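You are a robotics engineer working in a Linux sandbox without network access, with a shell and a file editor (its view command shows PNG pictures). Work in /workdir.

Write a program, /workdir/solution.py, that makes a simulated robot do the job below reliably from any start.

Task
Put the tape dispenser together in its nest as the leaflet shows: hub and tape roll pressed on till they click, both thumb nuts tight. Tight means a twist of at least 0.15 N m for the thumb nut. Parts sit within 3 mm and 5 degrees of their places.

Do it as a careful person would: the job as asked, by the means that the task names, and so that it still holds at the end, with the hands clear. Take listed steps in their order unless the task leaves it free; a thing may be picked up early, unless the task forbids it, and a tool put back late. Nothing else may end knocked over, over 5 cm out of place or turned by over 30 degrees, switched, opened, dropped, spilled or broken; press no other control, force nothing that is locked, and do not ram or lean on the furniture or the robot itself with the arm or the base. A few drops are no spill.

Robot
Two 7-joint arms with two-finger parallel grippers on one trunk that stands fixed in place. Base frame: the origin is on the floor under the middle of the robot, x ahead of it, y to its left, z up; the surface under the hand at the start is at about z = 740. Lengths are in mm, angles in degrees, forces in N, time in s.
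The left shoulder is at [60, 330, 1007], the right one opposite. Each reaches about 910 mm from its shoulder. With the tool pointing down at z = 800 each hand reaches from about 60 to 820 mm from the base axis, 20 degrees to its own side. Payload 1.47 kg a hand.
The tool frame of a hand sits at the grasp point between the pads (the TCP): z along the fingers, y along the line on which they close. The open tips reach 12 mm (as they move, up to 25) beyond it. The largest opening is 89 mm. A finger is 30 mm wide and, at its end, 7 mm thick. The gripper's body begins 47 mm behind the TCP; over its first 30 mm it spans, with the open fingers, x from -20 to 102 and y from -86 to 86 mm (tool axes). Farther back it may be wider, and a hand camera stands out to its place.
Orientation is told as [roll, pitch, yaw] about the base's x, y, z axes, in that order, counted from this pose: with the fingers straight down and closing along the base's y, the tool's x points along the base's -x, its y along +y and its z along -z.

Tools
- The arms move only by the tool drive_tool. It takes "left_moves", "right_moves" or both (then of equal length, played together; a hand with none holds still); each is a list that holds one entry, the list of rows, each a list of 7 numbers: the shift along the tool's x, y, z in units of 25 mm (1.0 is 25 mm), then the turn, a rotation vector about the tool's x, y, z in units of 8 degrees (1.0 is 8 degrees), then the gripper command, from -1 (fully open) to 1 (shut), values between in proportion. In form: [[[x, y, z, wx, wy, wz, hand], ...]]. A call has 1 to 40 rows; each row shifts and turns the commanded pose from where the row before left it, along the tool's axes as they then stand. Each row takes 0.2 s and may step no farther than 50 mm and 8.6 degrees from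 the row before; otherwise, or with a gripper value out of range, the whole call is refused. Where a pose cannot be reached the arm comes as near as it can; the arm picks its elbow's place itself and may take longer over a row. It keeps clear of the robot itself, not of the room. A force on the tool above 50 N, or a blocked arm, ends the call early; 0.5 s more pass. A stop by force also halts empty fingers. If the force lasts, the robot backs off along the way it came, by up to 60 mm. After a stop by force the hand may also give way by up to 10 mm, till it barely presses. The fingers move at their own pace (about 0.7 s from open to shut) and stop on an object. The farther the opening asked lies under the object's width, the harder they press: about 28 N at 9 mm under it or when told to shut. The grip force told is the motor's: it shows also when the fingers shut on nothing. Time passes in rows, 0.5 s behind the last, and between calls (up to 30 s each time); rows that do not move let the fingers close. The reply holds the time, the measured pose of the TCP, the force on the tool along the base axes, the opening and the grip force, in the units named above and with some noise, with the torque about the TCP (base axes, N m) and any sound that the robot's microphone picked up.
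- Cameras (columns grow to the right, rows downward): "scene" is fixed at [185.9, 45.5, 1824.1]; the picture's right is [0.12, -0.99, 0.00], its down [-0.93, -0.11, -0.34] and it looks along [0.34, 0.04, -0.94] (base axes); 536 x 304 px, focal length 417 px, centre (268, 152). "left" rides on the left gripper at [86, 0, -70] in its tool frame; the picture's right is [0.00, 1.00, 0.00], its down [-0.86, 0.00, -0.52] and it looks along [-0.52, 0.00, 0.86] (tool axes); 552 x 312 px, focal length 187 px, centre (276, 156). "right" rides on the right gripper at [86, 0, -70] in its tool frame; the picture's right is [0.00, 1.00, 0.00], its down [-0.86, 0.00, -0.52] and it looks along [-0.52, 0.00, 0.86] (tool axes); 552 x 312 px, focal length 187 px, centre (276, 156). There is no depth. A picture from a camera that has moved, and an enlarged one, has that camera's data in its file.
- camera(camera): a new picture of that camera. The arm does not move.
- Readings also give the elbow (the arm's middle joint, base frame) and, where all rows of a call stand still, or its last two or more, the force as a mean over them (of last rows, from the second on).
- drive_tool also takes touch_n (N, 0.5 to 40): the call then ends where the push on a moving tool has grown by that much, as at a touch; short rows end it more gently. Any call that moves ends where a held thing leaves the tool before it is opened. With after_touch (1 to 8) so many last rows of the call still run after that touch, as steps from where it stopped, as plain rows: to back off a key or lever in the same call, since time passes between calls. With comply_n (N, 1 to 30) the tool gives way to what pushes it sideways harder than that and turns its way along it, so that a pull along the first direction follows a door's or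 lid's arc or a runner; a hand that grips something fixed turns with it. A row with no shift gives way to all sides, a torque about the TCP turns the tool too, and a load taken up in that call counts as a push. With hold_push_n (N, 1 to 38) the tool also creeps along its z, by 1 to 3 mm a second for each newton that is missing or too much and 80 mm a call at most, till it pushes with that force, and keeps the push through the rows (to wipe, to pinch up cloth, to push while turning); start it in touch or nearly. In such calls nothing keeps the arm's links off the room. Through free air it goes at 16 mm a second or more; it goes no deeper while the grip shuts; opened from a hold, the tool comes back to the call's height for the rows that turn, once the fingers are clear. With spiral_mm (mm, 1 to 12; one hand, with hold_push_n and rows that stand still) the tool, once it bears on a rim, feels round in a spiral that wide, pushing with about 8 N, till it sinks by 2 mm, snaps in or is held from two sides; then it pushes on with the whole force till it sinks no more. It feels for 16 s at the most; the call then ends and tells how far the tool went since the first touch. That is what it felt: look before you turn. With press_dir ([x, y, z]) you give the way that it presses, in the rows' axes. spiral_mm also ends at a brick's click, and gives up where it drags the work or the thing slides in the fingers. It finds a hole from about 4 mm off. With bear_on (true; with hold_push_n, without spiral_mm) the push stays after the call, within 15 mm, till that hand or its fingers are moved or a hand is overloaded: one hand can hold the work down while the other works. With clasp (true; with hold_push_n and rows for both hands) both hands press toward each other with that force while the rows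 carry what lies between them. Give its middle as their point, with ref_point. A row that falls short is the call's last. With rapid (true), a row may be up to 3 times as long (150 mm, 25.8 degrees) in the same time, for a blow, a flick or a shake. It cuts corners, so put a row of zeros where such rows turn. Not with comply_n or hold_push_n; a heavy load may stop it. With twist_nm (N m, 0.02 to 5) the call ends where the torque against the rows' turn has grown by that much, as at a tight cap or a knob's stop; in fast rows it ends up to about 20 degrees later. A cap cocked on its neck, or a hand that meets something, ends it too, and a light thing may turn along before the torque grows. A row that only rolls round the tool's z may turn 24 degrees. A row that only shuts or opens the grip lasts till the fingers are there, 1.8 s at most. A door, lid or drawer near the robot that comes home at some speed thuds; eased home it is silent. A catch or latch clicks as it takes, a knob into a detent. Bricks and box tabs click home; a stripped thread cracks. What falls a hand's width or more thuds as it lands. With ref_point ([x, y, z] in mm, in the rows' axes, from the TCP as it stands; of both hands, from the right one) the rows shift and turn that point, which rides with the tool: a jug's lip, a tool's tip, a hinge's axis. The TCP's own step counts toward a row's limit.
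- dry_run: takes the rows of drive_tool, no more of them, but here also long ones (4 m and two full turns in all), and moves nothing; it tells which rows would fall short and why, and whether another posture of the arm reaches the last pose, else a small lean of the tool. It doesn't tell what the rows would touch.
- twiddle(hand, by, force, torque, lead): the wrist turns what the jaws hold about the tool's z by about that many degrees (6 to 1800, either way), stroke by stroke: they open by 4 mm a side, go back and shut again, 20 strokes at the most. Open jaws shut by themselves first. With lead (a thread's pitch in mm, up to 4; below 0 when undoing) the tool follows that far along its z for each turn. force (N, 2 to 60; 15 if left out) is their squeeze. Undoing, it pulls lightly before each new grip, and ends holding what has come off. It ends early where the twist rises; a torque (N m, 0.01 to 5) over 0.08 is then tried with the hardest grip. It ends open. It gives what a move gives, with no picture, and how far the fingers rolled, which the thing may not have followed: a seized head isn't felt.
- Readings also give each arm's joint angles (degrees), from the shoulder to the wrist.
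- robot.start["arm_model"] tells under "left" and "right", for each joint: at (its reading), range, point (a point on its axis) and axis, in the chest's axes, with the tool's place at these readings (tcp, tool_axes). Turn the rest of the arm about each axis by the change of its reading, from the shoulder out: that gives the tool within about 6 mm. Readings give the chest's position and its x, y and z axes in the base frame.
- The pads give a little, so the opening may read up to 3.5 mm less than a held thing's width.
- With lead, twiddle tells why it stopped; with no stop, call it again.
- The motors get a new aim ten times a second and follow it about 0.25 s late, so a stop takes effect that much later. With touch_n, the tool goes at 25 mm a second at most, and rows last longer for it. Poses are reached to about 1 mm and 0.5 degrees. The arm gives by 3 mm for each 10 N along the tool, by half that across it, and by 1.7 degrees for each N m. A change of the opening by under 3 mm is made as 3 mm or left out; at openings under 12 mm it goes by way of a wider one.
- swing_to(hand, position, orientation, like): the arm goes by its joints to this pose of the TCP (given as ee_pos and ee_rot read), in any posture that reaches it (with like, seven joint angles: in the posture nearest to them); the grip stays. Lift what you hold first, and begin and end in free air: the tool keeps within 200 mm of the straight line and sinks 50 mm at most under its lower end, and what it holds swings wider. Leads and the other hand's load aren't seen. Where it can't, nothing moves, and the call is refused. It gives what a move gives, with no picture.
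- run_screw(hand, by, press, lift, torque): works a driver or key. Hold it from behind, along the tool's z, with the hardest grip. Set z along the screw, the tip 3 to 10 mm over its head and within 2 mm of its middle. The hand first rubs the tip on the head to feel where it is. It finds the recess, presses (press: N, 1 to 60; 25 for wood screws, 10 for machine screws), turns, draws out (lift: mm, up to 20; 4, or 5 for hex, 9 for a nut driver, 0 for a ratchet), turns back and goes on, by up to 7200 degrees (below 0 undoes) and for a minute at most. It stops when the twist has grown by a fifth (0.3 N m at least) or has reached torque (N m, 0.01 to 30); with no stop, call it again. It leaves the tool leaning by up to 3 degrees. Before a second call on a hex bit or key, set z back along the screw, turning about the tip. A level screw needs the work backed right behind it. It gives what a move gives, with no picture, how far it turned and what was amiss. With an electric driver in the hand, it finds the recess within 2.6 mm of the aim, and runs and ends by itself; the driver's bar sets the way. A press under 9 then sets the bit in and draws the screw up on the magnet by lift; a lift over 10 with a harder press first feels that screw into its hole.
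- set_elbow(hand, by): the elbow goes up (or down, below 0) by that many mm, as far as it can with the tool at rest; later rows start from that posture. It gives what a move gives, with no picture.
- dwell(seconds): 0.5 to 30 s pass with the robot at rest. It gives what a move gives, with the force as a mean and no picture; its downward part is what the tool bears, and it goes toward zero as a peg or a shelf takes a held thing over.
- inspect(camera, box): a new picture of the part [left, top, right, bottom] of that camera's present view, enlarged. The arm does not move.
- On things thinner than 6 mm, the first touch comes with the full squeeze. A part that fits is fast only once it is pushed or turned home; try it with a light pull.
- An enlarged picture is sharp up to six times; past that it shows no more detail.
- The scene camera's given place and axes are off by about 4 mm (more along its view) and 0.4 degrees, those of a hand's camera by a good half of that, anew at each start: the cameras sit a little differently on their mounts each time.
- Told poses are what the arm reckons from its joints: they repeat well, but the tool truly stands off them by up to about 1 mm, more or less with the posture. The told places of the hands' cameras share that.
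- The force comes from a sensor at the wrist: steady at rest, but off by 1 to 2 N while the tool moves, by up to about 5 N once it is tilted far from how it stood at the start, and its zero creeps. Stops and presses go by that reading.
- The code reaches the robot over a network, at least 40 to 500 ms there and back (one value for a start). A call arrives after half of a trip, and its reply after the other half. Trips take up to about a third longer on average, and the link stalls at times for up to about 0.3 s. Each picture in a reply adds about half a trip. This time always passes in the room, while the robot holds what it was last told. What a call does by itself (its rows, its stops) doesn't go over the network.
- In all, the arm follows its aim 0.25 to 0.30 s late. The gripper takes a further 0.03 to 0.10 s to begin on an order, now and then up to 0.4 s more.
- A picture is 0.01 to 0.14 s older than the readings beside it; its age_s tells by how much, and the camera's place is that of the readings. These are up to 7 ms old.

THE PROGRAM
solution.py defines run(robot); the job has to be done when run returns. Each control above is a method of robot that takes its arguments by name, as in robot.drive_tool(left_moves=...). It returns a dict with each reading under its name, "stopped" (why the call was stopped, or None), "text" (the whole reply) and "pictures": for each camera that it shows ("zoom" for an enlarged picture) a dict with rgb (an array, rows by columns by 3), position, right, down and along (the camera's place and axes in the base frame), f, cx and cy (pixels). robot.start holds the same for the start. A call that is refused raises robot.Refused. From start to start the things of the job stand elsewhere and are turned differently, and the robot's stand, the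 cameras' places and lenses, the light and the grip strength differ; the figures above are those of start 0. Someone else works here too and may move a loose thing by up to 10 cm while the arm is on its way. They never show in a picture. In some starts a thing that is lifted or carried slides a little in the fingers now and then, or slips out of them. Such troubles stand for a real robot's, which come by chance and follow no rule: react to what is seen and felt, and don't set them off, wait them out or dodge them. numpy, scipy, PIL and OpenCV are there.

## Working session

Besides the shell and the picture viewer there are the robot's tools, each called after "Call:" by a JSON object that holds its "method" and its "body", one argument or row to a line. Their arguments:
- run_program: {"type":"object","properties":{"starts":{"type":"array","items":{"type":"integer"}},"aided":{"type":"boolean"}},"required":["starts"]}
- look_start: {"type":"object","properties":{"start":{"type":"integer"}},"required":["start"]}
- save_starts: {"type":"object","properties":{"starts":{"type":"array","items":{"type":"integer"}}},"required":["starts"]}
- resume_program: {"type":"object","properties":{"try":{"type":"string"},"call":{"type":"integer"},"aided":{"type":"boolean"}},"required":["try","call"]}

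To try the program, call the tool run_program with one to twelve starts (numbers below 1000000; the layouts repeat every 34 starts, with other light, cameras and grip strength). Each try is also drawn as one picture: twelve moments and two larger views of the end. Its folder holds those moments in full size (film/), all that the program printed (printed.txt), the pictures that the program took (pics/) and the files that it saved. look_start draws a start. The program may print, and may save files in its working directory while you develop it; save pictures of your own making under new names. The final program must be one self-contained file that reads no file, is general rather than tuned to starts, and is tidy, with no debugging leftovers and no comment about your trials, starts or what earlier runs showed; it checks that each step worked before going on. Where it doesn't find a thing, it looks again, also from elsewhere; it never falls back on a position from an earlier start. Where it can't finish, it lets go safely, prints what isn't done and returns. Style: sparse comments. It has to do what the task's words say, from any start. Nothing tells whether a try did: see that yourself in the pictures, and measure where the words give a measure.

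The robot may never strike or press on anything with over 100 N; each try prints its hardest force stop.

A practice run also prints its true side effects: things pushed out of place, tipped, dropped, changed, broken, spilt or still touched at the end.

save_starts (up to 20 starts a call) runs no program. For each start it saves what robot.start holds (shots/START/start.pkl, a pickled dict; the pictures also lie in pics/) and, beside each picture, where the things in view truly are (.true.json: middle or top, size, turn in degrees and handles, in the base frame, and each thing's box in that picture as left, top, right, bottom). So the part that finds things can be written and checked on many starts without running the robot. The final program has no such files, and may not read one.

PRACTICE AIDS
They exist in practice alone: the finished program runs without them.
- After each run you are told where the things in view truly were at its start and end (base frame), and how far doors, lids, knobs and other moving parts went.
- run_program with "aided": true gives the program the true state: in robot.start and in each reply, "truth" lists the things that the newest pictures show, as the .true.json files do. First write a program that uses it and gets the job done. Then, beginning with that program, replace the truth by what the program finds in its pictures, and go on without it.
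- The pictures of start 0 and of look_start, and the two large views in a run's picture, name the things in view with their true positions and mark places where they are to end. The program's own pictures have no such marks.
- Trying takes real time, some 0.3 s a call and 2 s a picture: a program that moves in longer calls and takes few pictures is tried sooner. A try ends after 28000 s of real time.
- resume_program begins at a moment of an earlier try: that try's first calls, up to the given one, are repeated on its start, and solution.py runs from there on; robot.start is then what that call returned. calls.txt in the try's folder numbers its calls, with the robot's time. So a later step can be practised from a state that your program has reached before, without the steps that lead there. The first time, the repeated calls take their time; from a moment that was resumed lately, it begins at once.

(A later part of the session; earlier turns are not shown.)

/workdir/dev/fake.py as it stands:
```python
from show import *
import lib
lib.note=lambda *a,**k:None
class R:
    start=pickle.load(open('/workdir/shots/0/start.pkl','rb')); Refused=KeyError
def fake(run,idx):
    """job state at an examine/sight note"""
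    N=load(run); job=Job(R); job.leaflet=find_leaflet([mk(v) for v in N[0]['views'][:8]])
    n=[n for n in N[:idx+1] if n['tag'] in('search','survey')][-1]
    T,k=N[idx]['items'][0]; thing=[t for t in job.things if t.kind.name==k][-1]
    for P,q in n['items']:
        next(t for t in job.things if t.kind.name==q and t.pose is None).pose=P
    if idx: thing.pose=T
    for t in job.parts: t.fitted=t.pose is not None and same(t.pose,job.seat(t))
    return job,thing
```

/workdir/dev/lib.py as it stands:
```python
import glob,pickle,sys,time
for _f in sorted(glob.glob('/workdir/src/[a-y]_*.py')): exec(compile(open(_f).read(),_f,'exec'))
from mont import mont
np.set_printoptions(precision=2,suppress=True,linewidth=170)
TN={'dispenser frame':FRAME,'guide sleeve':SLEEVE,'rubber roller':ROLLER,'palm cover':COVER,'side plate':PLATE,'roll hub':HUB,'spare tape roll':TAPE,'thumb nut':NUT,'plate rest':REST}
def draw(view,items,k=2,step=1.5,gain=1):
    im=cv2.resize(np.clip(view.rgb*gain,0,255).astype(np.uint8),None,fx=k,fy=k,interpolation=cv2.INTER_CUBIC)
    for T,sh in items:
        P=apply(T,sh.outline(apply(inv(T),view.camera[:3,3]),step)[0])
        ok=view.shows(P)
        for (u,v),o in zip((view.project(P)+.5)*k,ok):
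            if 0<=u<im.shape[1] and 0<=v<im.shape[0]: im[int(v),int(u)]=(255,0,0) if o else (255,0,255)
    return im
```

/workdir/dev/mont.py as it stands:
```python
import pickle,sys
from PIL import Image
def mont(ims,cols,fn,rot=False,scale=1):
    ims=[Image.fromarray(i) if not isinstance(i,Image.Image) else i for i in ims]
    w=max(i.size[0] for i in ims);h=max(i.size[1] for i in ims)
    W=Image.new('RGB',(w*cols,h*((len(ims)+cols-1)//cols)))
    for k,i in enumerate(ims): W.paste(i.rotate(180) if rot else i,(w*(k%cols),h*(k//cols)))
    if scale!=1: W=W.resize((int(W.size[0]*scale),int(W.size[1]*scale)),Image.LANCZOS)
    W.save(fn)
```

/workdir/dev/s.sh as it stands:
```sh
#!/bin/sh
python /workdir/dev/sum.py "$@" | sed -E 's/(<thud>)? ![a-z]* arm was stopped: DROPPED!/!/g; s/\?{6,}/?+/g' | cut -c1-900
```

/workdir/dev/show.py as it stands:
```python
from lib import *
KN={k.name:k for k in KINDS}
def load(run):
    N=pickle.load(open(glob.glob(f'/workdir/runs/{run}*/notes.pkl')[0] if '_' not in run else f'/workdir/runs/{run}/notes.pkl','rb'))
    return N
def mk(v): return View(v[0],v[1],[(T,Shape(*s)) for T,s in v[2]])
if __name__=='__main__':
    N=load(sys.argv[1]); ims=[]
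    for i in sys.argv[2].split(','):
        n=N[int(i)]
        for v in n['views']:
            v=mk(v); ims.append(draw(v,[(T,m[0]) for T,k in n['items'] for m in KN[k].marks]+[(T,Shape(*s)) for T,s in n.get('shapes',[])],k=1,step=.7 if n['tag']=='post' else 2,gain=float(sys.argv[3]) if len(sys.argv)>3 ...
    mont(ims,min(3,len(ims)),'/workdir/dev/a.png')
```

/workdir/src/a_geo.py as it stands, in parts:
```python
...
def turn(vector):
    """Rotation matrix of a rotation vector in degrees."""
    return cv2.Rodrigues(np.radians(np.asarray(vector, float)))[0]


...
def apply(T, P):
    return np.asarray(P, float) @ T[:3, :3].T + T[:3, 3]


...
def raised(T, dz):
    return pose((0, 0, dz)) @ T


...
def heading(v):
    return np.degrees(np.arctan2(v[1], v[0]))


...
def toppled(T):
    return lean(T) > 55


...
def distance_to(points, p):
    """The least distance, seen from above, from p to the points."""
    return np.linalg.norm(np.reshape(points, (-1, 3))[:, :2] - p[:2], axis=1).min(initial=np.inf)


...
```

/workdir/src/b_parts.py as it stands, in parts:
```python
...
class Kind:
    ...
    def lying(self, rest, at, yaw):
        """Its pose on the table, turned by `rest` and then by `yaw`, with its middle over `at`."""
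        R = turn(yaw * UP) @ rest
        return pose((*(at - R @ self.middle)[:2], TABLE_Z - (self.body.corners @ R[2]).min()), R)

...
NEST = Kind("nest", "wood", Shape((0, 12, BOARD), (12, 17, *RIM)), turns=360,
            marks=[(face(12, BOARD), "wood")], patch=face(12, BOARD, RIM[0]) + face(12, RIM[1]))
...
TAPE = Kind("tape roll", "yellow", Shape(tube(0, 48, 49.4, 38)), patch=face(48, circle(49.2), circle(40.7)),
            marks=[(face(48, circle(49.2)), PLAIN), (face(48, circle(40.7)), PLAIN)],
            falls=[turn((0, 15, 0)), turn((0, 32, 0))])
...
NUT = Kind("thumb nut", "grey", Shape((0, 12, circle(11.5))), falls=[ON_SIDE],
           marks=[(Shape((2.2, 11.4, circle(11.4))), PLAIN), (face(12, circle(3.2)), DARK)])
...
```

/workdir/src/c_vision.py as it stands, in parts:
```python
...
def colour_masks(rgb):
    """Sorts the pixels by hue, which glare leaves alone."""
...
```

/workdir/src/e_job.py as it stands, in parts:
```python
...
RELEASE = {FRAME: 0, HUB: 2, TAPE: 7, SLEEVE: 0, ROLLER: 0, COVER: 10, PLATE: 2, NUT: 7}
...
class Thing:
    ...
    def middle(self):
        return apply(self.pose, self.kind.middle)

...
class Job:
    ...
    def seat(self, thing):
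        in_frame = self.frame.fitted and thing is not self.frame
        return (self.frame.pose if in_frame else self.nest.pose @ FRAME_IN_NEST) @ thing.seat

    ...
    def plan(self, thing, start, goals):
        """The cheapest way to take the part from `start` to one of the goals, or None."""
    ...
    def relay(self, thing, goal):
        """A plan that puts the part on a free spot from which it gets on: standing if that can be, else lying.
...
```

```bash
cd /workdir/dev && cat t12.py t9.py; nproc; ./s.sh 025 026 027 028 | grep -E '!' | cut -c1-420
```

```text
from fake import *
import re
from multiprocessing import Pool
def one(f):
    run=f.split('/')[3]; job,_=fake(run,0); L=job.leaflet
    m=re.search(r'truth dispenser leaflet \((\S+), (\S+),.* yaw (\S+)',open(f[:-9]+'log.txt').read()); s=''
    if m:
        P=apply(inv(flat_pose(float(m[1]),float(m[2]),740,float(m[3])+90)),L[L[:,2]<770]); s='foot %.0f y %.0f %.0f'%(P[:,0].min(),P[:,1].min(),P[:,1].max())
    out=[]
    job.nest.fitted=True
    for t in job.parts:
        if t.pose is None: out.append('?')
        else:
            g=raised(job.seat(t),RELEASE[t.kind]); p=job.plan(t,t.pose,[g]); r=(not p or p.cost>33) and job.relay(t,g)
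            out.append(('*%.0f'%r.cost if r else '%.0f'%p.cost if p else 'NONE'))
        t.pose=job.seat(t); t.fitted=True
    return '%s %s %s'%(run[-2:],' '.join(out),s)
if __name__=='__main__':
    with Pool() as p: print(*p.map(one,sorted(sum([glob.glob(f'/workdir/runs/{a}*/notes.pkl') for a in ('019','020','022','023')],[]))),sep='\n')
from fake import *
def last(run,name,q=.5): return [int(l.split('@')[1]) for l in open(f'/workdir/runs/{run}/log.txt') if l.startswith('# examine '+name) and float(l.split()[4])>q][-1]
job,t=fake('023_start65',last('023_start65','thumb')); k=t.kind; print(t.middle, job.leaflet.min(0), job.leaflet.max(0)); arm=job.arms[1]; pts=job.obstacles(t,t.middle)
for c,g,h in holds(k,t.pose,t.pose):
    print(c,[(int(arm.roll(T@h)),int(arm.reaches(raised(T@h,100))),round(float(clearance(T@h,30,pts)),1)) for T in spins(k,t.pose) if arm.reaches(T@h)])
goal=raised(job.seat(t),7)
p=job.plan(t,t.pose,[goal]); print(p and (p.cost,tilt_of(p.hold),p.arm.side,p.opening))
p=job.relay(t,goal); print(p and (p.cost,tilt_of(p.hold),p.arm.side,p.opening,p.goal[:3,3]))
g=p.start@p.hold; print(arm.roll(g),[round(float(clearance(raised(g,z),p.opening,pts)),1) for z in range(0,120,10)],[round(float(clearance(raised(g,z),OPEN,pts)),1) for z in range(0,120,10)])
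print(arm.posture(g),arm.posture(raised(g,100)))
2
025:68  FRAMEl.. HUBr.<FORCE> ROLLl[z6 p-0 m0.9]. SLEEVEl. ROLLERl. COVERr10.(2.7)(0.8) PLATE*r !held thing left tool!?{0.95 z740} PLATE*r<thud> !held thing left tool!?{0.95 z740} PLATE*r PLATEl. NUTl. 2167 2169 2171 2173 2174 NUTl..@ 2168 2208(-1.5)(-1.7)(-1.4)(1.1)
025:69  FRAMEr.. HUBr. ROLLr. SLEEVEl10. ROLLERl. COVERl10..(0.0) PLATEr<thud> !held thing left tool!?{0.96 z740} PLATEr. NUTr. 1782 2176 2216 NUTr. 1888 2153 2194(-3.1)(-1.7)(-1.7)(0.3)
025:70  FRAMEl. HUBr. ROLLr. SLEEVEl. ROLLERl. COVERl.(1.5)(-0.5) PLATEl.. NUTr. 2203 2213 2224 2234 2239 NUTr10. 1798 2140 2184(-4.0)(-2.3)(-2.0)(-1.3)(1.3) !palm cover stands askew!(1.3)(-0.4)
025:71  FRAMEl. HUBr. ROLLr. SLEEVEl. ROLLERl10.. COVERl.(1.1) PLATEr[z1 p-6 m0.7]..@ NUTr. 2169 2172 2175 2177 2178 NUTl. 2005 2179 2221(-3.1)(-4.1)(-3.8)(-4.0)(-4.2) !palm cover stands askew!(-4.3)(-4.1)(-3.8)(-3.6)(-3.4) !palm cover stands askew!(-3.3)(-3.5)(-3.8)(-3.5)(-4.2) !palm cover stands askew!(-4.0)(-4.1)(-3.8)(-4.0)(-4.5) !palm cover stands askew! ###Lost: the palm cover stands askew
025:72  FRAMEl<thud> !held thing left tool!?{0.89 z740} FRAMEl. HUBr. ROLLr. SLEEVEl. ROLLERr. COVERl.(3.4)(1.2) PLATEr. NUTr. 2165 2174 2183 2192 2196 NUTr. 2028 2154 2197(-3.8)(-3.8)(-4.2)(-3.7)(-4.2) !palm cover stands askew!(-4.3)(-4.0)(-4.2)(-4.2)(-4.4) !palm cover stands askew!(-4.4)(-4.2)(-4.3)(-4.3)(-4.2) !palm cover stands askew!(-4.2)(-3.9)(-4.1)(-4.0)(-4.2) !palm cover stands askew! ###Lost: the palm cover
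025:73  FRAMEl. HUBr. ROLLr. SLEEVEl. ROLLERl.. COVERl.(2.3)(-0.1) PLATEr10. NUTr. 2174 2186 2197 2208 2215 NUTr. 1886 2158 2199(-3.4)(-4.4)(-4.3)(-4.3)(-4.3) !palm cover stands askew!(-4.4)(-4.4)(-4.4)(-4.0)(-4.2) !palm cover stands askew!(-4.3)(-4.3)(-4.4)(-4.4)(-4.4) !palm cover stands askew!(-4.4)(-4.7)(-4.2)(-4.2)(-4.0) !palm cover stands askew! ###Lost: the palm cover stands askew
025:74  FRAMEl.. HUBr !fingers missed hub!?{0.95 z740} HUBr. ROLLr. SLEEVEl10. ROLLERr.. COVERl.(4.0)(-0.8) PLATE*r20 !right arm fell short! !right arm fell short!?{0.85 z746} PLATE*r20 PLATEr. NUTr. !fingers met something at thumb nut! !fingers met something at thumb nut! 1475 2251 2264 2277 2291 2292 NUTr. 1481 2149 2191(-2.4)(-2.3)(-2.4)(-2.3)(-2.2) !palm cover stands askew!(-2.2)(-2.4)(-2.3)(-2.5)(-2.3) !palm cov
025:75  PLATE*l20 FRAMEl. HUBr. ROLLr. SLEEVEl. ROLLERl. COVER*l20[z4 p1 m0.7] COVERr.(1.3)(0.3) PLATEr. NUTl. 2168 2209 NUTr. 2140 2183(-3.1) !left arm fell short!(-3.1) !left arm fell short!(-2.4) !left arm fell short!(-2.9) !left arm fell short! ###Lost: the left arm fell short
025:76  FRAMEl. HUBr. ROLLr. SLEEVEl. ROLLERl. COVERr.(1.9)(0.5) PLATEr....@..@.@ !side plate does not go on!?{0.86 z747} PLATEl[z-0 p-4 m0.6]...@ NUTr20. 2171 2212 NUTl NUTr. 1890 2154 2195(-3.4)(-3.9)(-3.9)(-3.9)(-4.0) !palm cover stands askew!(-4.0)(-4.0)(-3.9)(-4.1)(-3.9) !palm cover stands askew!(-3.9)(-3.9)(-4.0)(-4.0)(-3.9) !palm cover stands askew!(-3.9)(-4.1)(-4.1)(-3.8)(-4.3) !palm cover stands askew! ###Lo
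025:77  FRAME*l FRAMEl. HUBr?{0.96 z740} HUBr. ROLLr. SLEEVEl10. ROLLERl...[conf0.56] COVERl.(0.5) PLATEr10[z2 p-5 m0.8]. NUTl. 1772 2173 2186 2188 2189 NUTl10. 2095 2165(-3.8)(-4.1)(-4.3)(-4.4)(-4.4) !palm cover stands askew!(-4.4)(-4.2)(-4.1)(-4.2)(-4.4) !palm cover stands askew!(-4.4)(-3.7)(-3.8)(-4.0)(-4.4) !palm cover stands askew!(-4.4)(-4.0)(-4.1)(-3.6)(-3.7) !palm cover stands askew! ###Lost: the palm cover s
025:78  FRAMEl. HUBr !fingers missed hub!?{0.96 z740} HUBr. ROLLr. SLEEVEl. ROLLERl.. COVERl.(0.5) PLATEr. NUTr. 1930 2177 2179 2182 2185 2186 NUTr. 2144 2185(-3.6)(-3.8)(-4.8)(-4.7)(-4.5) !palm cover stands askew!(-4.6)(-4.7)(-4.8)(-4.6)(-4.3) !palm cover stands askew!(-4.4)(-4.3)(-4.6)(-4.4)(-4.7) !palm cover stands askew!(-4.6)(-4.5)(-4.6)(-4.5)(-4.7) !palm cover stands askew! ###Lost: the palm cover stands askew
025:99  FRAME*l FRAMEl. HUBr. ROLLr. SLEEVEl. ROLLERl.. COVERl.(4.6)(2.1)(-0.3) PLATEl....@..@..@ !side plate does not go on!?{0.87 z753} PLATEl[z-0 p-4 m0.6][z-0 p-0 m0.6].[z-0 p0 m0.6].@ NUTr10. 2193 2233 NUT*r36 NUTl. 1959 2149 2190(-2.8)(-3.3)(-3.7)(-4.8)(-4.7) !palm cover stands askew!(-4.7)(-4.2)(-4.4)(-4.4)(-4.4) !palm cover stands askew!(-4.5)(-4.3)(-4.8)(-4.5)(-4.2) !palm cover stands askew!(-4.2)(-3.7)(-4.7
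027:84  FRAMEl. HUBr !fingers missed hub!?{0.96 z740} HUBr. ROLLr. SLEEVEl. ROLLERl10<thud> !held thing left tool!?{0.97 z740} ROLLERl.. COVER*r28 COVERl[z2 p0 m0.9].(-0.7) PLATEr10. NUTl10. 1858 2166 2207 NUTr20[z-1 p8 m0.6][z1 p-5 m0.7]. 2085 2159 2200(-3.2)(0.1)
027:86  FRAMEl. HUBr. ROLLr. SLEEVEl. ROLLERl<thud> !held thing left tool!?{0.95 z740} ROLLERl. COVERl10.(1.1) PLATE*l PLATEl. NUTr. 2196 2236 NUTl. 2146 2187(-3.5)(-0.5)
027:89  FRAMEl.. HUBr. ROLLr. SLEEVEl10. ROLLERl..[conf0.57] COVERl10 !fingers missed palm cover!?{0.86 z740} COVERr.(2.2)(0.9) PLATEr. NUTl20. 2170 2182 2196 2209 2210 NUTl..@ 2142 2183(-3.3)(-3.0)(0.2)
027:90  FRAMEl. HUBr.. ROLLr. SLEEVEl. ROLLERl28<thud> !held thing left tool!?{0.95 z740} ROLLERl20. COVERl !held thing left tool!??{0.42 z758}???{0.38 z773}???{0.38 z758}?{0.36 z770}?+ !palm cover was not found!??{0.42 z758}???{0.39 z774}{0.43 z770}???{0.43 z776}?+ !palm cover was not found!??{0.43 z758}????{0.37 z770}??{0.36 z773}?+ !palm cover was not found!??{0.43 z758}????{0.38 z770}?{0.39 z770}?{0.40 z758}?{0.2
028:90  FRAMEl..@ HUBr. ROLLr !fingers missed tape roll!?{0.98 z740} ROLLl. SLEEVEl. ROLLERl28.. COVERl.(0.8) PLATEr10. NUTr20. 2200 2213 2225 2238 2245 NUTr20. 2132 2174(-3.2)(-0.9)
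028:94  FRAMEl. HUBr. ROLLr. SLEEVEl. ROLLERl10.. COVERl.(1.6)(-0.2) PLATEr. NUTr !fingers missed thumb nut!?{0.73 z740}? NUTr. 2163 2202 NUTr10. 2152 2194(-3.2)(-1.1)
028:95  FRAMEl. HUBr. ROLLr. SLEEVEl10 !held thing left tool!?{0.23 z772}?{0.86 z746} SLEEVE*l70 SLEEVEl<thud> !held thing left tool!?{0.24 z740}??{0.86 z746} SLEEVE*r46 SLEEVEl. ROLLER*r28 !held thing left tool!??{0.90 z754} ROLLER*l80 ROLLER*r63 ROLLERl. COVERl<thud> !held thing left tool!?{0.00 z740}?{0.82 z758} COVER*l90 COVER*r44<thud> !held thing left tool!??{0.90 z758} COVER*l46<thud> !held thing left tool!??{
028:97  !no hand can take side plate!?{0.18 z752}{0.94 z752} PLATE*l FRAMEl..@ HUBr20. ROLLr. SLEEVEl. ROLLERl. COVERr.(5.4)(-1.1) PLATEr !fingers missed side plate!?{0.95 z740} PLATEl. NUTr. 1749 2165 2179 2182 2183 NUTl. 2153 2195(-1.3)(0.1)
028:98  FRAMEl. HUBr. ROLLr. SLEEVEl. ROLLERl !held thing left tool!?{0.92 z740} ROLLERl. COVER*l28<thud> !held thing left tool!???{0.90 z758} !no hand can take palm cover!??{0.90 z758} !no hand can take palm cover!??{0.90 z758} !no hand can take palm cover!??{0.90 z758} !no hand can take palm cover! ###Lost: no hand can take the palm cover
028:100  FRAMEl. HUBr. ROLLr. SLEEVEl. ROLLERl !fingers missed rubber roller!??{0.94 z740} ROLLERl... COVERl.(-0.2) PLATEr. NUTr. 2189 2230 NUTr. 2152 2193(-3.6)(-0.1)
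```

```bash
cd /workdir/dev && cat > t20.py <<'EOF'
from fake import *
from multiprocessing import Pool
from scipy.spatial import cKDTree
import collections
ONLY=sys.argv[1].split(',') if len(sys.argv)>1 else None
def one(f):
    run=f.split('/')[3]; job,_=fake(run,0); job.nest.fitted=True; out=[]
    for n,t in enumerate(job.parts):
        rng=np.random.default_rng(int(run.split('start')[1])*10+n)
        k=t.kind
        if t.pose is not None and (not ONLY or any(o in k.name for o in ONLY)):
            a,b=t.middle,apply(job.seat(t),k.middle); P0=t.pose
            rests=k.rests[:1] if k is TAPE else k.rests+[turn((0,180,0))]*(k is NUT)
            tree=cKDTree(np.vstack([job.leaflet[job.leaflet[:,2]<790]]+[apply(o.pose,o.kind.body.points) for o in job.things if o is not t and o.pose is not None])[:,:2])
            for r,rest in enumerate(rests):
              for rep in range(2):
                for _ in range(30):
                    s=max(rng.uniform(-.4,1),0); p=a+(b-a)*s+rng.normal(size=3)*(18 if r else 6)
                    T=k.lying(rest,p,rng.uniform(0,360))
                    if tree.query(apply(T,k.body.points)[:,:2])[0].min()>3.6: break
                else: continue
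                t.pose=T; g=raised(job.seat(t),RELEASE[k]); t0=time.time()
                ok=(not toppled(T) and job.plan(t,T,[g])) or job.relay(t,g)
                near=[o.kind.name for o in job.parts if o is not t and not o.fitted and o.pose is not None and distance_to(o.corners,t.middle)<80]
                out.append((k.name,r,bool(ok),run,t.middle.round(),round(heading(T[:,2])),round(distance_to(apply(job.nest.pose,NEST.body.points),t.middle)),round(distance_to(job.leaflet,t.middle)),near,round(time.time()-t0,1),n,T))
        t.pose=job.seat(t); t.fitted=True
    return out
if __name__=='__main__':
    with Pool(2) as p: R=sum(p.map(one,sorted(sum([glob.glob(f'/workdir/runs/{a}*/notes.pkl') for a in ('025','027','028')],[])),1),[])
    pickle.dump(R,open('mc.pkl','wb'))
    C=collections.Counter((r[0],r[1]) for r in R); F=collections.Counter((r[0],r[1]) for r in R if not r[2])
    for k in C: print(k,F[k],C[k])
    for r in sorted(R,key=lambda r:r[:2]):
        if not r[2]: print(*r[:2],*r[3:-2])
EOF
time OMP_NUM_THREADS=1 timeout 570 python t20.py
```

```text
real	9m30.014s
user	0m0.486s
sys	0m0.111s
```

```bash
cd /workdir/dev && pkill -f t20.py; sed -i "s/for a in ('025','027','028')/for a in ('025','027','028')/" t20.py && (OMP_NUM_THREADS=1 OPENBLAS_NUM_THREADS=1 nohup python t20.py > mc.txt 2>&1 &) ; sleep 575; cat mc.txt
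```

```text
(no output)
```

Call:
{"method": "run_program", "body": {
  "starts": [102,103,104,105,106,107,108,109,110,111,112,113]
}}

```text
start 102: the program ran to its end; ended at 988 s after 660 calls; force stops 0; side effects: none; picture: runs/029_start102/film.png
truly, at the start (base frame, mm): dispenser frame middle [442.0, 373.0, 776.0], turned 23.0 degrees; guide sleeve middle [660.0, 330.0, 765.0], turned 39.0 degrees; rubber roller middle [737.0, 173.0, 765.0], turned -19.0 degrees; palm cover middle [714.0, -111.0, 765.0], turned -177.0 degrees; side plate middle [755.0, -232.0, 746.0], turned 87.0 degrees; roll hub middle [448.0, 120.0, 759.0], turned 40.0 degrees; spare tape roll middle [507.0, -72.0, 764.0], turned -115.0 degrees; thumb nut middle [607.0, -115.0, 746.0], turned -11.0 degrees; thumb nut middle [607.0, -63.0, 746.0], turned 28.0 degrees; plate rest middle [710.0, -30.0, 747.0], turned -90.0 degrees
truly, at the end (base frame, mm): dispenser frame middle [593.0, 141.0, 788.0], turned -90.0 degrees; guide sleeve middle [545.0, 169.0, 783.0], turned 9.0 degrees; rubber roller middle [557.0, 193.0, 783.0], turned 42.0 degrees; palm cover middle [628.0, 114.0, 783.0], turned -90.0 degrees; side plate middle [594.0, 181.0, 815.0], turned -90.0 degrees; roll hub middle [590.0, 115.0, 777.0], turned 39.0 degrees; spare tape roll middle [590.0, 115.0, 784.0], turned -101.0 degrees; thumb nut middle [631.0, 158.0, 819.0], turned -5.0 degrees; thumb nut middle [557.0, 193.0, 818.0], turned 43.0 degrees
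The dispenser is assembled.

start 103: the program ran to its end; ended at 957 s after 621 calls; force stops 0; side effects: none; picture: runs/029_start103/film.png
truly, at the start (base frame, mm): dispenser frame middle [508.0, 196.0, 776.0], turned 164.0 degrees; guide sleeve middle [731.0, 35.0, 765.0], turned 141.0 degrees; rubber roller middle [727.0, 143.0, 765.0], turned -16.0 degrees; palm cover middle [712.0, -44.0, 765.0], turned -46.0 degrees; side plate middle [751.0, -403.0, 746.0], turned 23.0 degrees; roll hub middle [562.0, -166.0, 759.0], turned -26.0 degrees; spare tape roll middle [425.0, -300.0, 764.0], turned -72.0 degrees; thumb nut middle [730.0, -259.0, 746.0], turned -86.0 degrees; thumb nut middle [571.0, -342.0, 746.0], turned 13.0 degrees
truly, at the end (base frame, mm): dispenser frame middle [593.0, -9.0, 788.0], turned -90.0 degrees; guide sleeve middle [545.0, 18.0, 783.0], turned -163.0 degrees; rubber roller middle [557.0, 43.0, 783.0], turned -106.0 degrees; palm cover middle [628.0, -36.0, 783.0], turned -89.0 degrees; side plate middle [594.0, 30.0, 815.0], turned -90.0 degrees; roll hub middle [590.0, -35.0, 777.0], turned -27.0 degrees; spare tape roll middle [590.0, -35.0, 784.0], turned -56.0 degrees; thumb nut middle [557.0, 43.0, 818.0], turned -92.0 degrees; thumb nut middle [631.0, 8.0, 819.0], turned 43.0 degrees
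The dispenser is assembled.

start 104: the program ran to its end; ended at 932 s after 614 calls; force stops 0; side effects: none; picture: runs/029_start104/film.png
truly, at the start (base frame, mm): dispenser frame middle [641.0, 433.0, 776.0], turned 40.0 degrees; guide sleeve middle [736.0, 227.0, 765.0], turned 123.0 degrees; rubber roller middle [489.0, 271.0, 765.0], turned 81.0 degrees; palm cover middle [593.0, 274.0, 765.0], turned 84.0 degrees; side plate middle [439.0, 33.0, 746.0], turned -118.0 degrees; roll hub middle [499.0, -133.0, 759.0], turned 23.0 degrees; spare tape roll middle [746.0, -326.0, 764.0], turned 6.0 degrees; thumb nut middle [736.0, -159.0, 746.0], turned -131.0 degrees; thumb nut middle [633.0, -119.0, 746.0], turned 177.0 degrees; plate rest middle [710.0, -80.0, 747.0], turned -90.0 degrees
truly, at the end (base frame, mm): dispenser frame middle [593.0, 90.0, 788.0], turned -90.0 degrees; rubber roller middle [557.0, 142.0, 783.0], turned 159.0 degrees; palm cover middle [628.0, 64.0, 783.0], turned -90.0 degrees; side plate middle [594.0, 130.0, 815.0], turned -90.0 degrees; roll hub middle [590.0, 64.0, 777.0], turned 37.0 degrees; spare tape roll middle [590.0, 64.0, 784.0], turned 37.0 degrees; thumb nut middle [557.0, 142.0, 818.0], turned -174.0 degrees; thumb nut middle [631.0, 108.0, 819.0], turned -157.0 degrees
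The dispenser is assembled.

start 105: the program ran to its end; ended at 1175 s after 762 calls; force stops 0; side effects: none; picture: runs/029_start105/film.png
truly, at the start (base frame, mm): dispenser frame middle [398.0, 258.0, 776.0], turned -114.0 degrees; guide sleeve middle [552.0, 180.0, 765.0], turned -32.0 degrees; rubber roller middle [740.0, 52.0, 765.0], turned 108.0 degrees; palm cover middle [632.0, 181.0, 765.0], turned 56.0 degrees; side plate middle [579.0, -212.0, 758.0], turned 102.0 degrees; roll hub middle [513.0, -389.0, 759.0], turned -98.0 degrees; spare tape roll middle [430.0, -65.0, 764.0], turned 40.0 degrees; thumb nut middle [411.0, -187.0, 746.0], turned 99.0 degrees; thumb nut middle [660.0, -141.0, 746.0], turned 76.0 degrees; plate rest middle [616.0, -230.0, 747.0], turned -98.0 degrees
truly, at the end (base frame, mm): dispenser frame middle [593.0, -10.0, 788.0], turned -90.0 degrees; guide sleeve middle [545.0, 18.0, 783.0], turned -44.0 degrees; rubber roller middle [557.0, 42.0, 783.0], turned 4.0 degrees; palm cover middle [628.0, -36.0, 783.0], turned -90.0 degrees; side plate middle [594.0, 30.0, 815.0], turned -90.0 degrees; roll hub middle [590.0, -36.0, 777.0], turned -89.0 degrees; spare tape roll middle [590.0, -36.0, 784.0], turned 26.0 degrees; thumb nut middle [631.0, 7.0, 819.0], turned -134.0 degrees; thumb nut middle [557.0, 42.0, 818.0], turned -5.0 degrees; plate rest middle [616.0, -230.0, 747.0], turned -98.0 degrees
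The dispenser is assembled.

start 106: the program ran to its end; ended at 1121 s after 739 calls; force stops 0; side effects: none; picture: runs/029_start106/film.png
truly, at the start (base frame, mm): dispenser frame middle [642.0, 376.0, 776.0], turned -178.0 degrees; guide sleeve middle [508.0, 119.0, 765.0], turned -9.0 degrees; rubber roller middle [459.0, 166.0, 765.0], turned 176.0 degrees; palm cover middle [587.0, 254.0, 765.0], turned -156.0 degrees; side plate middle [681.0, -420.0, 746.0], turned -120.0 degrees; roll hub middle [417.0, -13.0, 759.0], turned 27.0 degrees; spare tape roll middle [410.0, -265.0, 764.0], turned 159.0 degrees; thumb nut middle [616.0, -275.0, 746.0], turned -68.0 degrees; thumb nut middle [745.0, -355.0, 746.0], turned -29.0 degrees; plate rest middle [710.0, -130.0, 747.0], turned -90.0 degrees
truly, at the end (base frame, mm): dispenser frame middle [593.0, 41.0, 788.0], turned -90.0 degrees; guide sleeve middle [545.0, 69.0, 783.0], turned -9.0 degrees; rubber roller middle [557.0, 93.0, 783.0], turned -153.0 degrees; palm cover middle [628.0, 14.0, 783.0], turned -89.0 degrees; side plate middle [594.0, 81.0, 815.0], turned -90.0 degrees; roll hub middle [590.0, 15.0, 777.0], turned 26.0 degrees; spare tape roll middle [590.0, 15.0, 784.0], turned -176.0 degrees; thumb nut middle [557.0, 93.0, 818.0], turned -41.0 degrees; thumb nut middle [631.0, 58.0, 819.0], turned -28.0 degrees
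The dispenser is assembled.

start 107: the program ran to its end; ended at 73 s after 51 calls; force stops 0; side effects: none; picture: runs/029_start107/film.png
truly, at the start (base frame, mm): dispenser frame middle [520.0, 271.0, 776.0], turned -34.0 degrees; guide sleeve middle [734.0, 177.0, 765.0], turned 175.0 degrees; rubber roller middle [733.0, 302.0, 765.0], turned 75.0 degrees; palm cover middle [709.0, 6.0, 765.0], turned 119.0 degrees; side plate middle [719.0, -212.0, 757.0], turned 68.0 degrees; roll hub middle [444.0, 93.0, 759.0], turned 74.0 degrees; spare tape roll middle [480.0, -321.0, 764.0], turned 106.0 degrees; thumb nut middle [548.0, -203.0, 746.0], turned 177.0 degrees; thumb nut middle [664.0, -310.0, 746.0], turned -72.0 degrees; plate rest middle [665.0, -190.0, 747.0], turned -59.0 degrees
truly, at the end (base frame, mm): dispenser frame middle [520.0, 271.0, 776.0], turned -34.0 degrees; guide sleeve middle [734.0, 177.0, 765.0], turned 175.0 degrees; rubber roller middle [733.0, 302.0, 765.0], turned 75.0 degrees; palm cover middle [709.0, 6.0, 765.0], turned 119.0 degrees; side plate middle [719.0, -212.0, 757.0], turned 68.0 degrees; roll hub middle [444.0, 93.0, 759.0], turned 74.0 degrees; spare tape roll middle [480.0, -321.0, 764.0], turned 106.0 degrees; thumb nut middle [548.0, -203.0, 746.0], turned 177.0 degrees; thumb nut middle [664.0, -310.0, 746.0], turned -72.0 degrees
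Stopped: the nest was not found.
Not done: frame, hub, tape roll, guide sleeve, rubber roller, palm cover, side plate, thumb nut, thumb nut.

start 108: the program ran to its end; ended at 1004 s after 644 calls; force stops 0; side effects: none; picture: runs/029_start108/film.png
truly, at the start (base frame, mm): dispenser frame middle [536.0, 366.0, 776.0], turned -23.0 degrees; guide sleeve middle [740.0, 43.0, 765.0], turned 64.0 degrees; rubber roller middle [450.0, -9.0, 765.0], turned 177.0 degrees; palm cover middle [709.0, 183.0, 765.0], turned -125.0 degrees; side plate middle [776.0, -253.0, 752.0], turned 41.0 degrees; roll hub middle [341.0, -30.0, 759.0], turned 150.0 degrees; spare tape roll middle [576.0, -303.0, 764.0], turned -28.0 degrees; thumb nut middle [342.0, -218.0, 746.0], turned 39.0 degrees; thumb nut middle [748.0, -264.0, 746.0], turned -109.0 degrees
truly, at the end (base frame, mm): dispenser frame middle [593.0, 41.0, 788.0], turned -90.0 degrees; guide sleeve middle [545.0, 68.0, 783.0], turned 128.0 degrees; rubber roller middle [557.0, 92.0, 783.0], turned -152.0 degrees; palm cover middle [628.0, 14.0, 783.0], turned -90.0 degrees; side plate middle [594.0, 80.0, 815.0], turned -90.0 degrees; roll hub middle [590.0, 15.0, 777.0], turned 149.0 degrees; spare tape roll middle [590.0, 15.0, 784.0], turned 1.0 degrees; thumb nut middle [557.0, 93.0, 818.0], turned 14.0 degrees; thumb nut middle [631.0, 58.0, 819.0], turned -79.0 degrees
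The dispenser is assembled.

start 109: the program ran to its end; ended at 928 s after 661 calls; force stops 0; side effects: none; picture: runs/029_start109/film.png
truly, at the start (base frame, mm): dispenser frame middle [521.0, 251.0, 776.0], turned -4.0 degrees; guide sleeve middle [679.0, 126.0, 765.0], turned -78.0 degrees; rubber roller middle [669.0, 219.0, 765.0], turned -55.0 degrees; palm cover middle [779.0, 165.0, 765.0], turned -103.0 degrees; side plate middle [749.0, 11.0, 754.0], turned -91.0 degrees; roll hub middle [479.0, 69.0, 759.0], turned -67.0 degrees; spare tape roll middle [495.0, -259.0, 764.0], turned -72.0 degrees; thumb nut middle [564.0, -153.0, 746.0], turned -25.0 degrees; thumb nut middle [684.0, -197.0, 746.0], turned 74.0 degrees
truly, at the end (base frame, mm): dispenser frame middle [643.0, -9.0, 788.0], turned -90.0 degrees; guide sleeve middle [594.0, 18.0, 783.0], turned -90.0 degrees; rubber roller middle [606.0, 43.0, 783.0], turned 23.0 degrees; palm cover middle [676.0, -35.0, 783.0], turned -92.0 degrees; side plate middle [644.0, 31.0, 815.0], turned -89.0 degrees; roll hub middle [640.0, -35.0, 777.0], turned -96.0 degrees; spare tape roll middle [640.0, -35.0, 784.0], turned -56.0 degrees; thumb nut middle [607.0, 42.0, 818.0], turned -2.0 degrees; thumb nut middle [681.0, 8.0, 819.0], turned 22.0 degrees
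Stopped: the left arm fell short.
Not done: palm cover.

start 110: the program ran to its end; ended at 1188 s after 667 calls; force stops 0; side effects: none; picture: runs/029_start110/film.png
truly, at the start (base frame, mm): dispenser frame middle [655.0, 170.0, 776.0], turned -179.0 degrees; guide sleeve middle [461.0, 24.0, 765.0], turned -127.0 degrees; rubber roller middle [641.0, 292.0, 765.0], turned 177.0 degrees; palm cover middle [496.0, 124.0, 765.0], turned 178.0 degrees; side plate middle [497.0, -67.0, 753.0], turned 46.0 degrees; roll hub middle [578.0, -251.0, 759.0], turned 177.0 degrees; spare tape roll middle [453.0, -327.0, 764.0], turned 108.0 degrees; thumb nut middle [443.0, -200.0, 746.0], turned -159.0 degrees; thumb nut middle [815.0, -326.0, 746.0], turned -27.0 degrees; plate rest middle [710.0, -230.0, 747.0], turned -90.0 degrees
truly, at the end (base frame, mm): dispenser frame middle [593.0, -59.0, 788.0], turned -90.0 degrees; guide sleeve middle [545.0, -31.0, 783.0], turned -126.0 degrees; rubber roller middle [557.0, -7.0, 783.0], turned 73.0 degrees; palm cover middle [628.0, -85.0, 783.0], turned -90.0 degrees; side plate middle [594.0, -19.0, 815.0], turned -89.0 degrees; roll hub middle [590.0, -85.0, 777.0], turned 179.0 degrees; spare tape roll middle [590.0, -85.0, 784.0], turned 138.0 degrees; thumb nut middle [631.0, -42.0, 819.0], turned -148.0 degrees; thumb nut middle [557.0, -7.0, 818.0], turned -31.0 degrees
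The dispenser is assembled.

start 111: the program ran to its end; ended at 1581 s after 954 calls; force stops 0; side effects: none; picture: runs/029_start111/film.png
truly, at the start (base frame, mm): dispenser frame middle [384.0, 275.0, 776.0], turned 100.0 degrees; guide sleeve middle [726.0, 101.0, 765.0], turned -21.0 degrees; rubber roller middle [703.0, 276.0, 765.0], turned 168.0 degrees; palm cover middle [613.0, 504.0, 765.0], turned 134.0 degrees; side plate middle [678.0, -185.0, 746.0], turned 142.0 degrees; roll hub middle [406.0, 101.0, 759.0], turned 135.0 degrees; spare tape roll middle [464.0, -234.0, 764.0], turned -9.0 degrees; thumb nut middle [497.0, 102.0, 746.0], turned -166.0 degrees; thumb nut middle [737.0, 43.0, 746.0], turned -126.0 degrees; plate rest middle [710.0, -30.0, 747.0], turned -90.0 degrees
truly, at the end (base frame, mm): dispenser frame middle [593.0, 140.0, 788.0], turned -90.0 degrees; guide sleeve middle [545.0, 169.0, 783.0], turned 30.0 degrees; rubber roller middle [557.0, 192.0, 783.0], turned -116.0 degrees; palm cover middle [628.0, 114.0, 783.0], turned -90.0 degrees; side plate middle [594.0, 180.0, 815.0], turned -90.0 degrees; roll hub middle [590.0, 114.0, 777.0], turned 135.0 degrees; spare tape roll middle [590.0, 114.0, 784.0], turned 23.0 degrees; thumb nut middle [557.0, 192.0, 818.0], turned 167.0 degrees; thumb nut middle [631.0, 157.0, 819.0], turned -151.0 degrees
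The dispenser is assembled.

start 112: the program ran to its end; ended at 87 s after 51 calls; force stops 0; side effects: none; picture: runs/029_start112/film.png
truly, at the start (base frame, mm): dispenser frame middle [416.0, 262.0, 776.0], turned -143.0 degrees; guide sleeve middle [556.0, 239.0, 765.0], turned 126.0 degrees; rubber roller middle [731.0, 214.0, 765.0], turned -168.0 degrees; palm cover middle [726.0, 89.0, 765.0], turned 161.0 degrees; side plate middle [364.0, -199.0, 746.0], turned 56.0 degrees; roll hub middle [495.0, -119.0, 759.0], turned 26.0 degrees; spare tape roll middle [584.0, -340.0, 764.0], turned 0.0 degrees; thumb nut middle [748.0, -318.0, 746.0], turned 178.0 degrees; thumb nut middle [598.0, -257.0, 746.0], turned -106.0 degrees; plate rest middle [710.0, -130.0, 747.0], turned -90.0 degrees
truly, at the end (base frame, mm): dispenser frame middle [416.0, 262.0, 776.0], turned -143.0 degrees; guide sleeve middle [556.0, 239.0, 765.0], turned 126.0 degrees; rubber roller middle [731.0, 214.0, 765.0], turned -168.0 degrees; palm cover middle [726.0, 89.0, 765.0], turned 161.0 degrees; side plate middle [364.0, -199.0, 746.0], turned 56.0 degrees; roll hub middle [495.0, -119.0, 759.0], turned 26.0 degrees; spare tape roll middle [584.0, -340.0, 764.0], turned 0.0 degrees; thumb nut middle [748.0, -318.0, 746.0], turned 178.0 degrees; thumb nut middle [598.0, -257.0, 746.0], turned -106.0 degrees
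Stopped: the nest was not found.
Not done: frame, hub, tape roll, guide sleeve, rubber roller, palm cover, side plate, thumb nut, thumb nut.

start 113: the program ran to its end; ended at 908 s after 638 calls; force stops 0; side effects: none; picture: runs/029_start113/film.png
truly, at the start (base frame, mm): dispenser frame middle [599.0, 468.0, 776.0], turned 41.0 degrees; guide sleeve middle [516.0, 264.0, 765.0], turned -70.0 degrees; rubber roller middle [388.0, 252.0, 765.0], turned 14.0 degrees; palm cover middle [724.0, 306.0, 765.0], turned 103.0 degrees; side plate middle [596.0, -82.0, 746.0], turned -108.0 degrees; roll hub middle [760.0, -235.0, 759.0], turned -155.0 degrees; spare tape roll middle [459.0, -177.0, 764.0], turned -153.0 degrees; thumb nut middle [458.0, 20.0, 746.0], turned 87.0 degrees; thumb nut middle [731.0, -5.0, 746.0], turned 179.0 degrees
truly, at the end (base frame, mm): dispenser frame middle [593.0, 91.0, 788.0], turned -90.0 degrees; guide sleeve middle [546.0, 119.0, 783.0], turned -89.0 degrees; rubber roller middle [557.0, 143.0, 783.0], turned -77.0 degrees; palm cover middle [628.0, 64.0, 783.0], turned -90.0 degrees; side plate middle [594.0, 131.0, 815.0], turned -90.0 degrees; roll hub middle [590.0, 65.0, 777.0], turned -124.0 degrees; spare tape roll middle [590.0, 65.0, 784.0], turned -143.0 degrees; thumb nut middle [631.0, 108.0, 819.0], turned 100.0 degrees; thumb nut middle [557.0, 143.0, 818.0], turned 171.0 degrees
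The dispenser is assembled.
```

```bash
cd /workdir/dev && ./s.sh 029; cat mc.txt | cut -c1-150
```

```text
029:102  FRAMEl. HUBr[z-0 p0 m0.6]. ROLLl. SLEEVEl. ROLLERl. COVERr10[z1 p-3 m0.9].(1.9)(-1.2) PLATE*r !held thing left tool!?{0.93 z740} PLATE*r<thud> !held thing left tool!?{0.94 z740} PLATEr10[z2 p-4 m0.8]. NUTl. 2172 2212 NUTl.. 2150 2192(-2.6)(-0.2)
029:103  FRAMEr. HUBr. ROLLr. SLEEVEl10. ROLLERl. COVERl10.(0.9) PLATEr. NUTr. 1837 2167 2177 2187 2198 2202 NUTr..@ 2157 2199(-2.3)(-0.1)
029:104  FRAMEl..@ HUBr. ROLLr. SLEEVEl. ROLLERl. COVERl.(2.5)(0.4) PLATEl10. NUTr. 2185 2195 2206 2217 2222 NUTr10. 2135 2176(-3.2)(-0.2)
029:105  FRAMEl..@ HUBr !fingers missed hub!?{0.96 z740} HUBr[z2 p0 m0.9]. ROLLr. SLEEVEl. ROLLERl10. COVERl.(2.7)(-0.0) PLATEr10?{0.87 z751} PLATEr. NUTr. 1814 2169 2180 2192 2203 2208 NUTl<thud> !held thing left tool!?{0.84 z740} NUTl NUT*l117 NUT*r27 NUTl. 2087 2165 2206(-3.4)(-0.9)
029:106  FRAMEl..@ HUBr. ROLLr<thud> !held thing left tool!?{0.98 z740} ROLLr. SLEEVEl. ROLLERr. COVERl.(4.1)(0.1) PLATEr !held thing left tool!?{0.92 z740} PLATEr. NUTr. 2080 2178 2219 NUTr?{0.81 z740} NUTr<thud> !held thing left tool!??{0.73 z752}? NUT*r63 NUTl. 2147 2188(-3.5)(0.2)
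029:107  !Traceback (most recent call last):! ###<run_path>.Trouble: the nest was not found ###Lost: the nest was not found
029:108  FRAMEl. HUBr. ROLLr. SLEEVEl10. ROLLERr.... COVERl.(3.3)(0.2) PLATE*r20 PLATE*r28 PLATEr. NUTr. 2178 2193 2207 NUTr. 2152 2193(-3.4)(-0.6)
029:109  FRAMEl. HUBr. ROLLr. SLEEVEl. ROLLERl.[conf0.57] COVER*l20 COVERr.(2.4)(-0.9) PLATEl28. NUTl. 1817 2176 2217 NUTr10. 2080 2153 2195(-3.1) !left arm fell short!(-3.1) !left arm fell short!(-3.0) !left arm fell short!(-2.8) !left arm fell short! ###Lost: the left arm fell short
029:110  FRAMEl. HUBr[z6 p-0 m0.9]. ROLLr. SLEEVEl. ROLLERl... COVERr.(3.7)(0.6) PLATE*l10 PLATEr. NUTr20. 1845 2182 2190 2198 2206 2208 NUTl..@ 2143 2185(-2.6)(-0.8)
029:111  FRAME*l FRAMEl. HUBr. ROLLr<thud> !held thing left tool!?{0.98 z740} ROLLl[z4 p0 m0.9]. SLEEVEl10 !held thing left tool!???{0.67 z746}??{0.62 z776}{0.55 z740}{0.59 z792}?{0.47 z766}{0.45 z746}{0.25 z746}{0.26 z738}{0.38 z807}{0.27 z758}{0.24 z768}?{0.55 z758}{0.47 z746}{0.47 z746}{0.29 z793}{0.47 z746}{0.23 z746}?{0.48 z746}{0.57 z758}{0.28 z758}? SLEEVE*l90 SLEEVE*l55 SLEEVEl. ROLLERl. COVERl?{0.87 z740} COVERl.(-0.1) PLATEr10[z3 p-6 m0.8]. NUTl. 1779 2175 2215 NUTl10 !held thing left tool!?{0.26 z814}{0.78 z740} NUTl20 NUT*l117 NUT*r27 NUTl. 1952 2149 2191(-3.3)(0.5)
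029:112  !Traceback (most recent call last):! ###<run_path>.Trouble: the nest was not found ###Lost: the nest was not found
029:113  FRAMEl..@ HUBr10. ROLLr !fingers missed tape roll!?{0.98 z740} ROLLr[z5 p-0 m0.9]. SLEEVEl. ROLLERl. COVERl..(1.7)(0.1) PLATEl. NUTl10. 2172 2213 NUTl.. 2157 2199(-3.4)(-0.5)
('frame', 0) 0 72
('hub', 0) 0 72
('tape roll', 0) 0 72
('guide sleeve', 0) 0 72
('guide sleeve', 1) 0 72
('rubber roller', 0) 0 72
('rubber roller', 1) 0 72
('palm cover', 0) 0 70
('palm cover', 1) 5 72
('palm cover', 2) 2 71
('side plate', 0) 0 59
('thumb nut', 0) 0 142
('thumb nut', 1) 1 142
('thumb nut', 2) 7 142
palm cover 1 025_start75 [769. 157. 757.] 161 80 88 [] 1.1
palm cover 1 027_start82 [787.  77. 757.] 170 64 79 [] 0.9
palm cover 1 028_start91 [785. 114. 757.] 1 59 66 [] 1.1
palm cover 1 028_start92 [770.  88. 757.] -15 46 86 [] 4.5
palm cover 1 028_start92 [789.  86. 757.] -37 64 68 [] 7.4
palm cover 2 028_start91 [796. 132. 751.] 172 71 55 [] 2.3
palm cover 2 028_start98 [793. 110. 751.] -10 68 37 [] 4.3
thumb nut 1 025_start77 [692. 105. 752.] -165 18 125 [] 123.2
thumb nut 2 025_start99 [872. -42. 746.] 68 213 1 [] 1.5
thumb nut 2 025_start99 [692. 113. 746.] 1 18 118 [] 19.1
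thumb nut 2 027_start89 [698. -34. 746.] 113 23 115 [] 20.6
thumb nut 2 027_start90 [756. -31. 746.] 4 38 108 [] 11.0
thumb nut 2 028_start133 [ 882. -103.  746.] 157 252 21 [] 1.9
thumb nut 2 028_start90 [756. -31. 746.] 4 37 108 [] 13.2
thumb nut 2 028_start94 [696. -36. 746.] -94 23 108 [] 41.0
```

```bash
cd /workdir/dev && ls ../runs/029_start107/pics | head -50 | tr '\n' ' '; cat ../runs/029_start107/pics/$(ls ../runs/029_start107/pics | grep zoom.json | head -1); cat > t21.py <<'EOF'
from lib import *
import json
from PIL import Image
def pics(run):
    out=[]
    for f in sorted(glob.glob(f'/workdir/runs/{run}/pics/*zoom*.png')):
        p=json.load(open(f[:-4]+'.json')); p['rgb']=np.array(Image.open(f).convert('RGB')); out.append(p)
    return out
if __name__=='__main__':
    ims=[]
    for r in ('029_start107','029_start112'):
        P=pics(r); print({k:v for k,v in P[0].items() if k!='rgb'})
        for i in (3,8):
            m=colour_masks(cv2.GaussianBlur(np.float32(P[i]['rgb']),(0,0),.7))
            ims+=[P[i]['rgb'],np.uint8(255*np.dstack([m['orange'],m['wood'],m['yellow']]))]
    mont(ims,4,'a.png')
EOF
python t21.py
```

```text
000_left.json 000_left.png 000_right.json 000_right.png 000_scene.json 000_scene.png 008_zoom.json 008_zoom.png 010_zoom.json 010_zoom.png 012_zoom.json 012_zoom.png 015_zoom.json 015_zoom.png 019_zoom.json 019_zoom.png 021_zoom.json 021_zoom.png 023_zoom.json 023_zoom.png 027_zoom.json 027_zoom.png 029_zoom.json 029_zoom.png 037_zoom.json 037_zoom.png 039_zoom.json 039_zoom.png 042_zoom.json 042_zoom.png 044_zoom.json 044_zoom.png 048_zoom.json 048_zoom.png 050_zoom.json 050_zoom.png 053_zoom.json 053_zoom.png 056_zoom.json 056_zoom.png 059_zoom.json 059_zoom.png {"position": [409.6, 300.0, 1129.3], "right": [-0.002, -1.0, -0.0002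], "down": [-0.9609, 0.0019, 0.2767], "along": [-0.2767, 0.0008, -0.9609], "f": 341.5, "cx": 275.1, "cy": 265.3, "age_s": 0.037}{'position': [409.6, 300.0, 1129.3], 'right': [-0.002, -1.0, -0.0002], 'down': [-0.9609, 0.0019, 0.2767], 'along': [-0.2767, 0.0008, -0.9609], 'f': 341.5, 'cx': 275.1, 'cy': 265.3, 'age_s': 0.037}
{'position': [409.7, 300.1, 1130.0], 'right': [-0.0016, -1.0, -0.0001], 'down': [-0.9605, 0.0015, 0.2781], 'along': [-0.2781, 0.0006, -0.9605], 'f': 342.6, 'cx': 276.0, 'cy': 267.5, 'age_s': 0.036}
```

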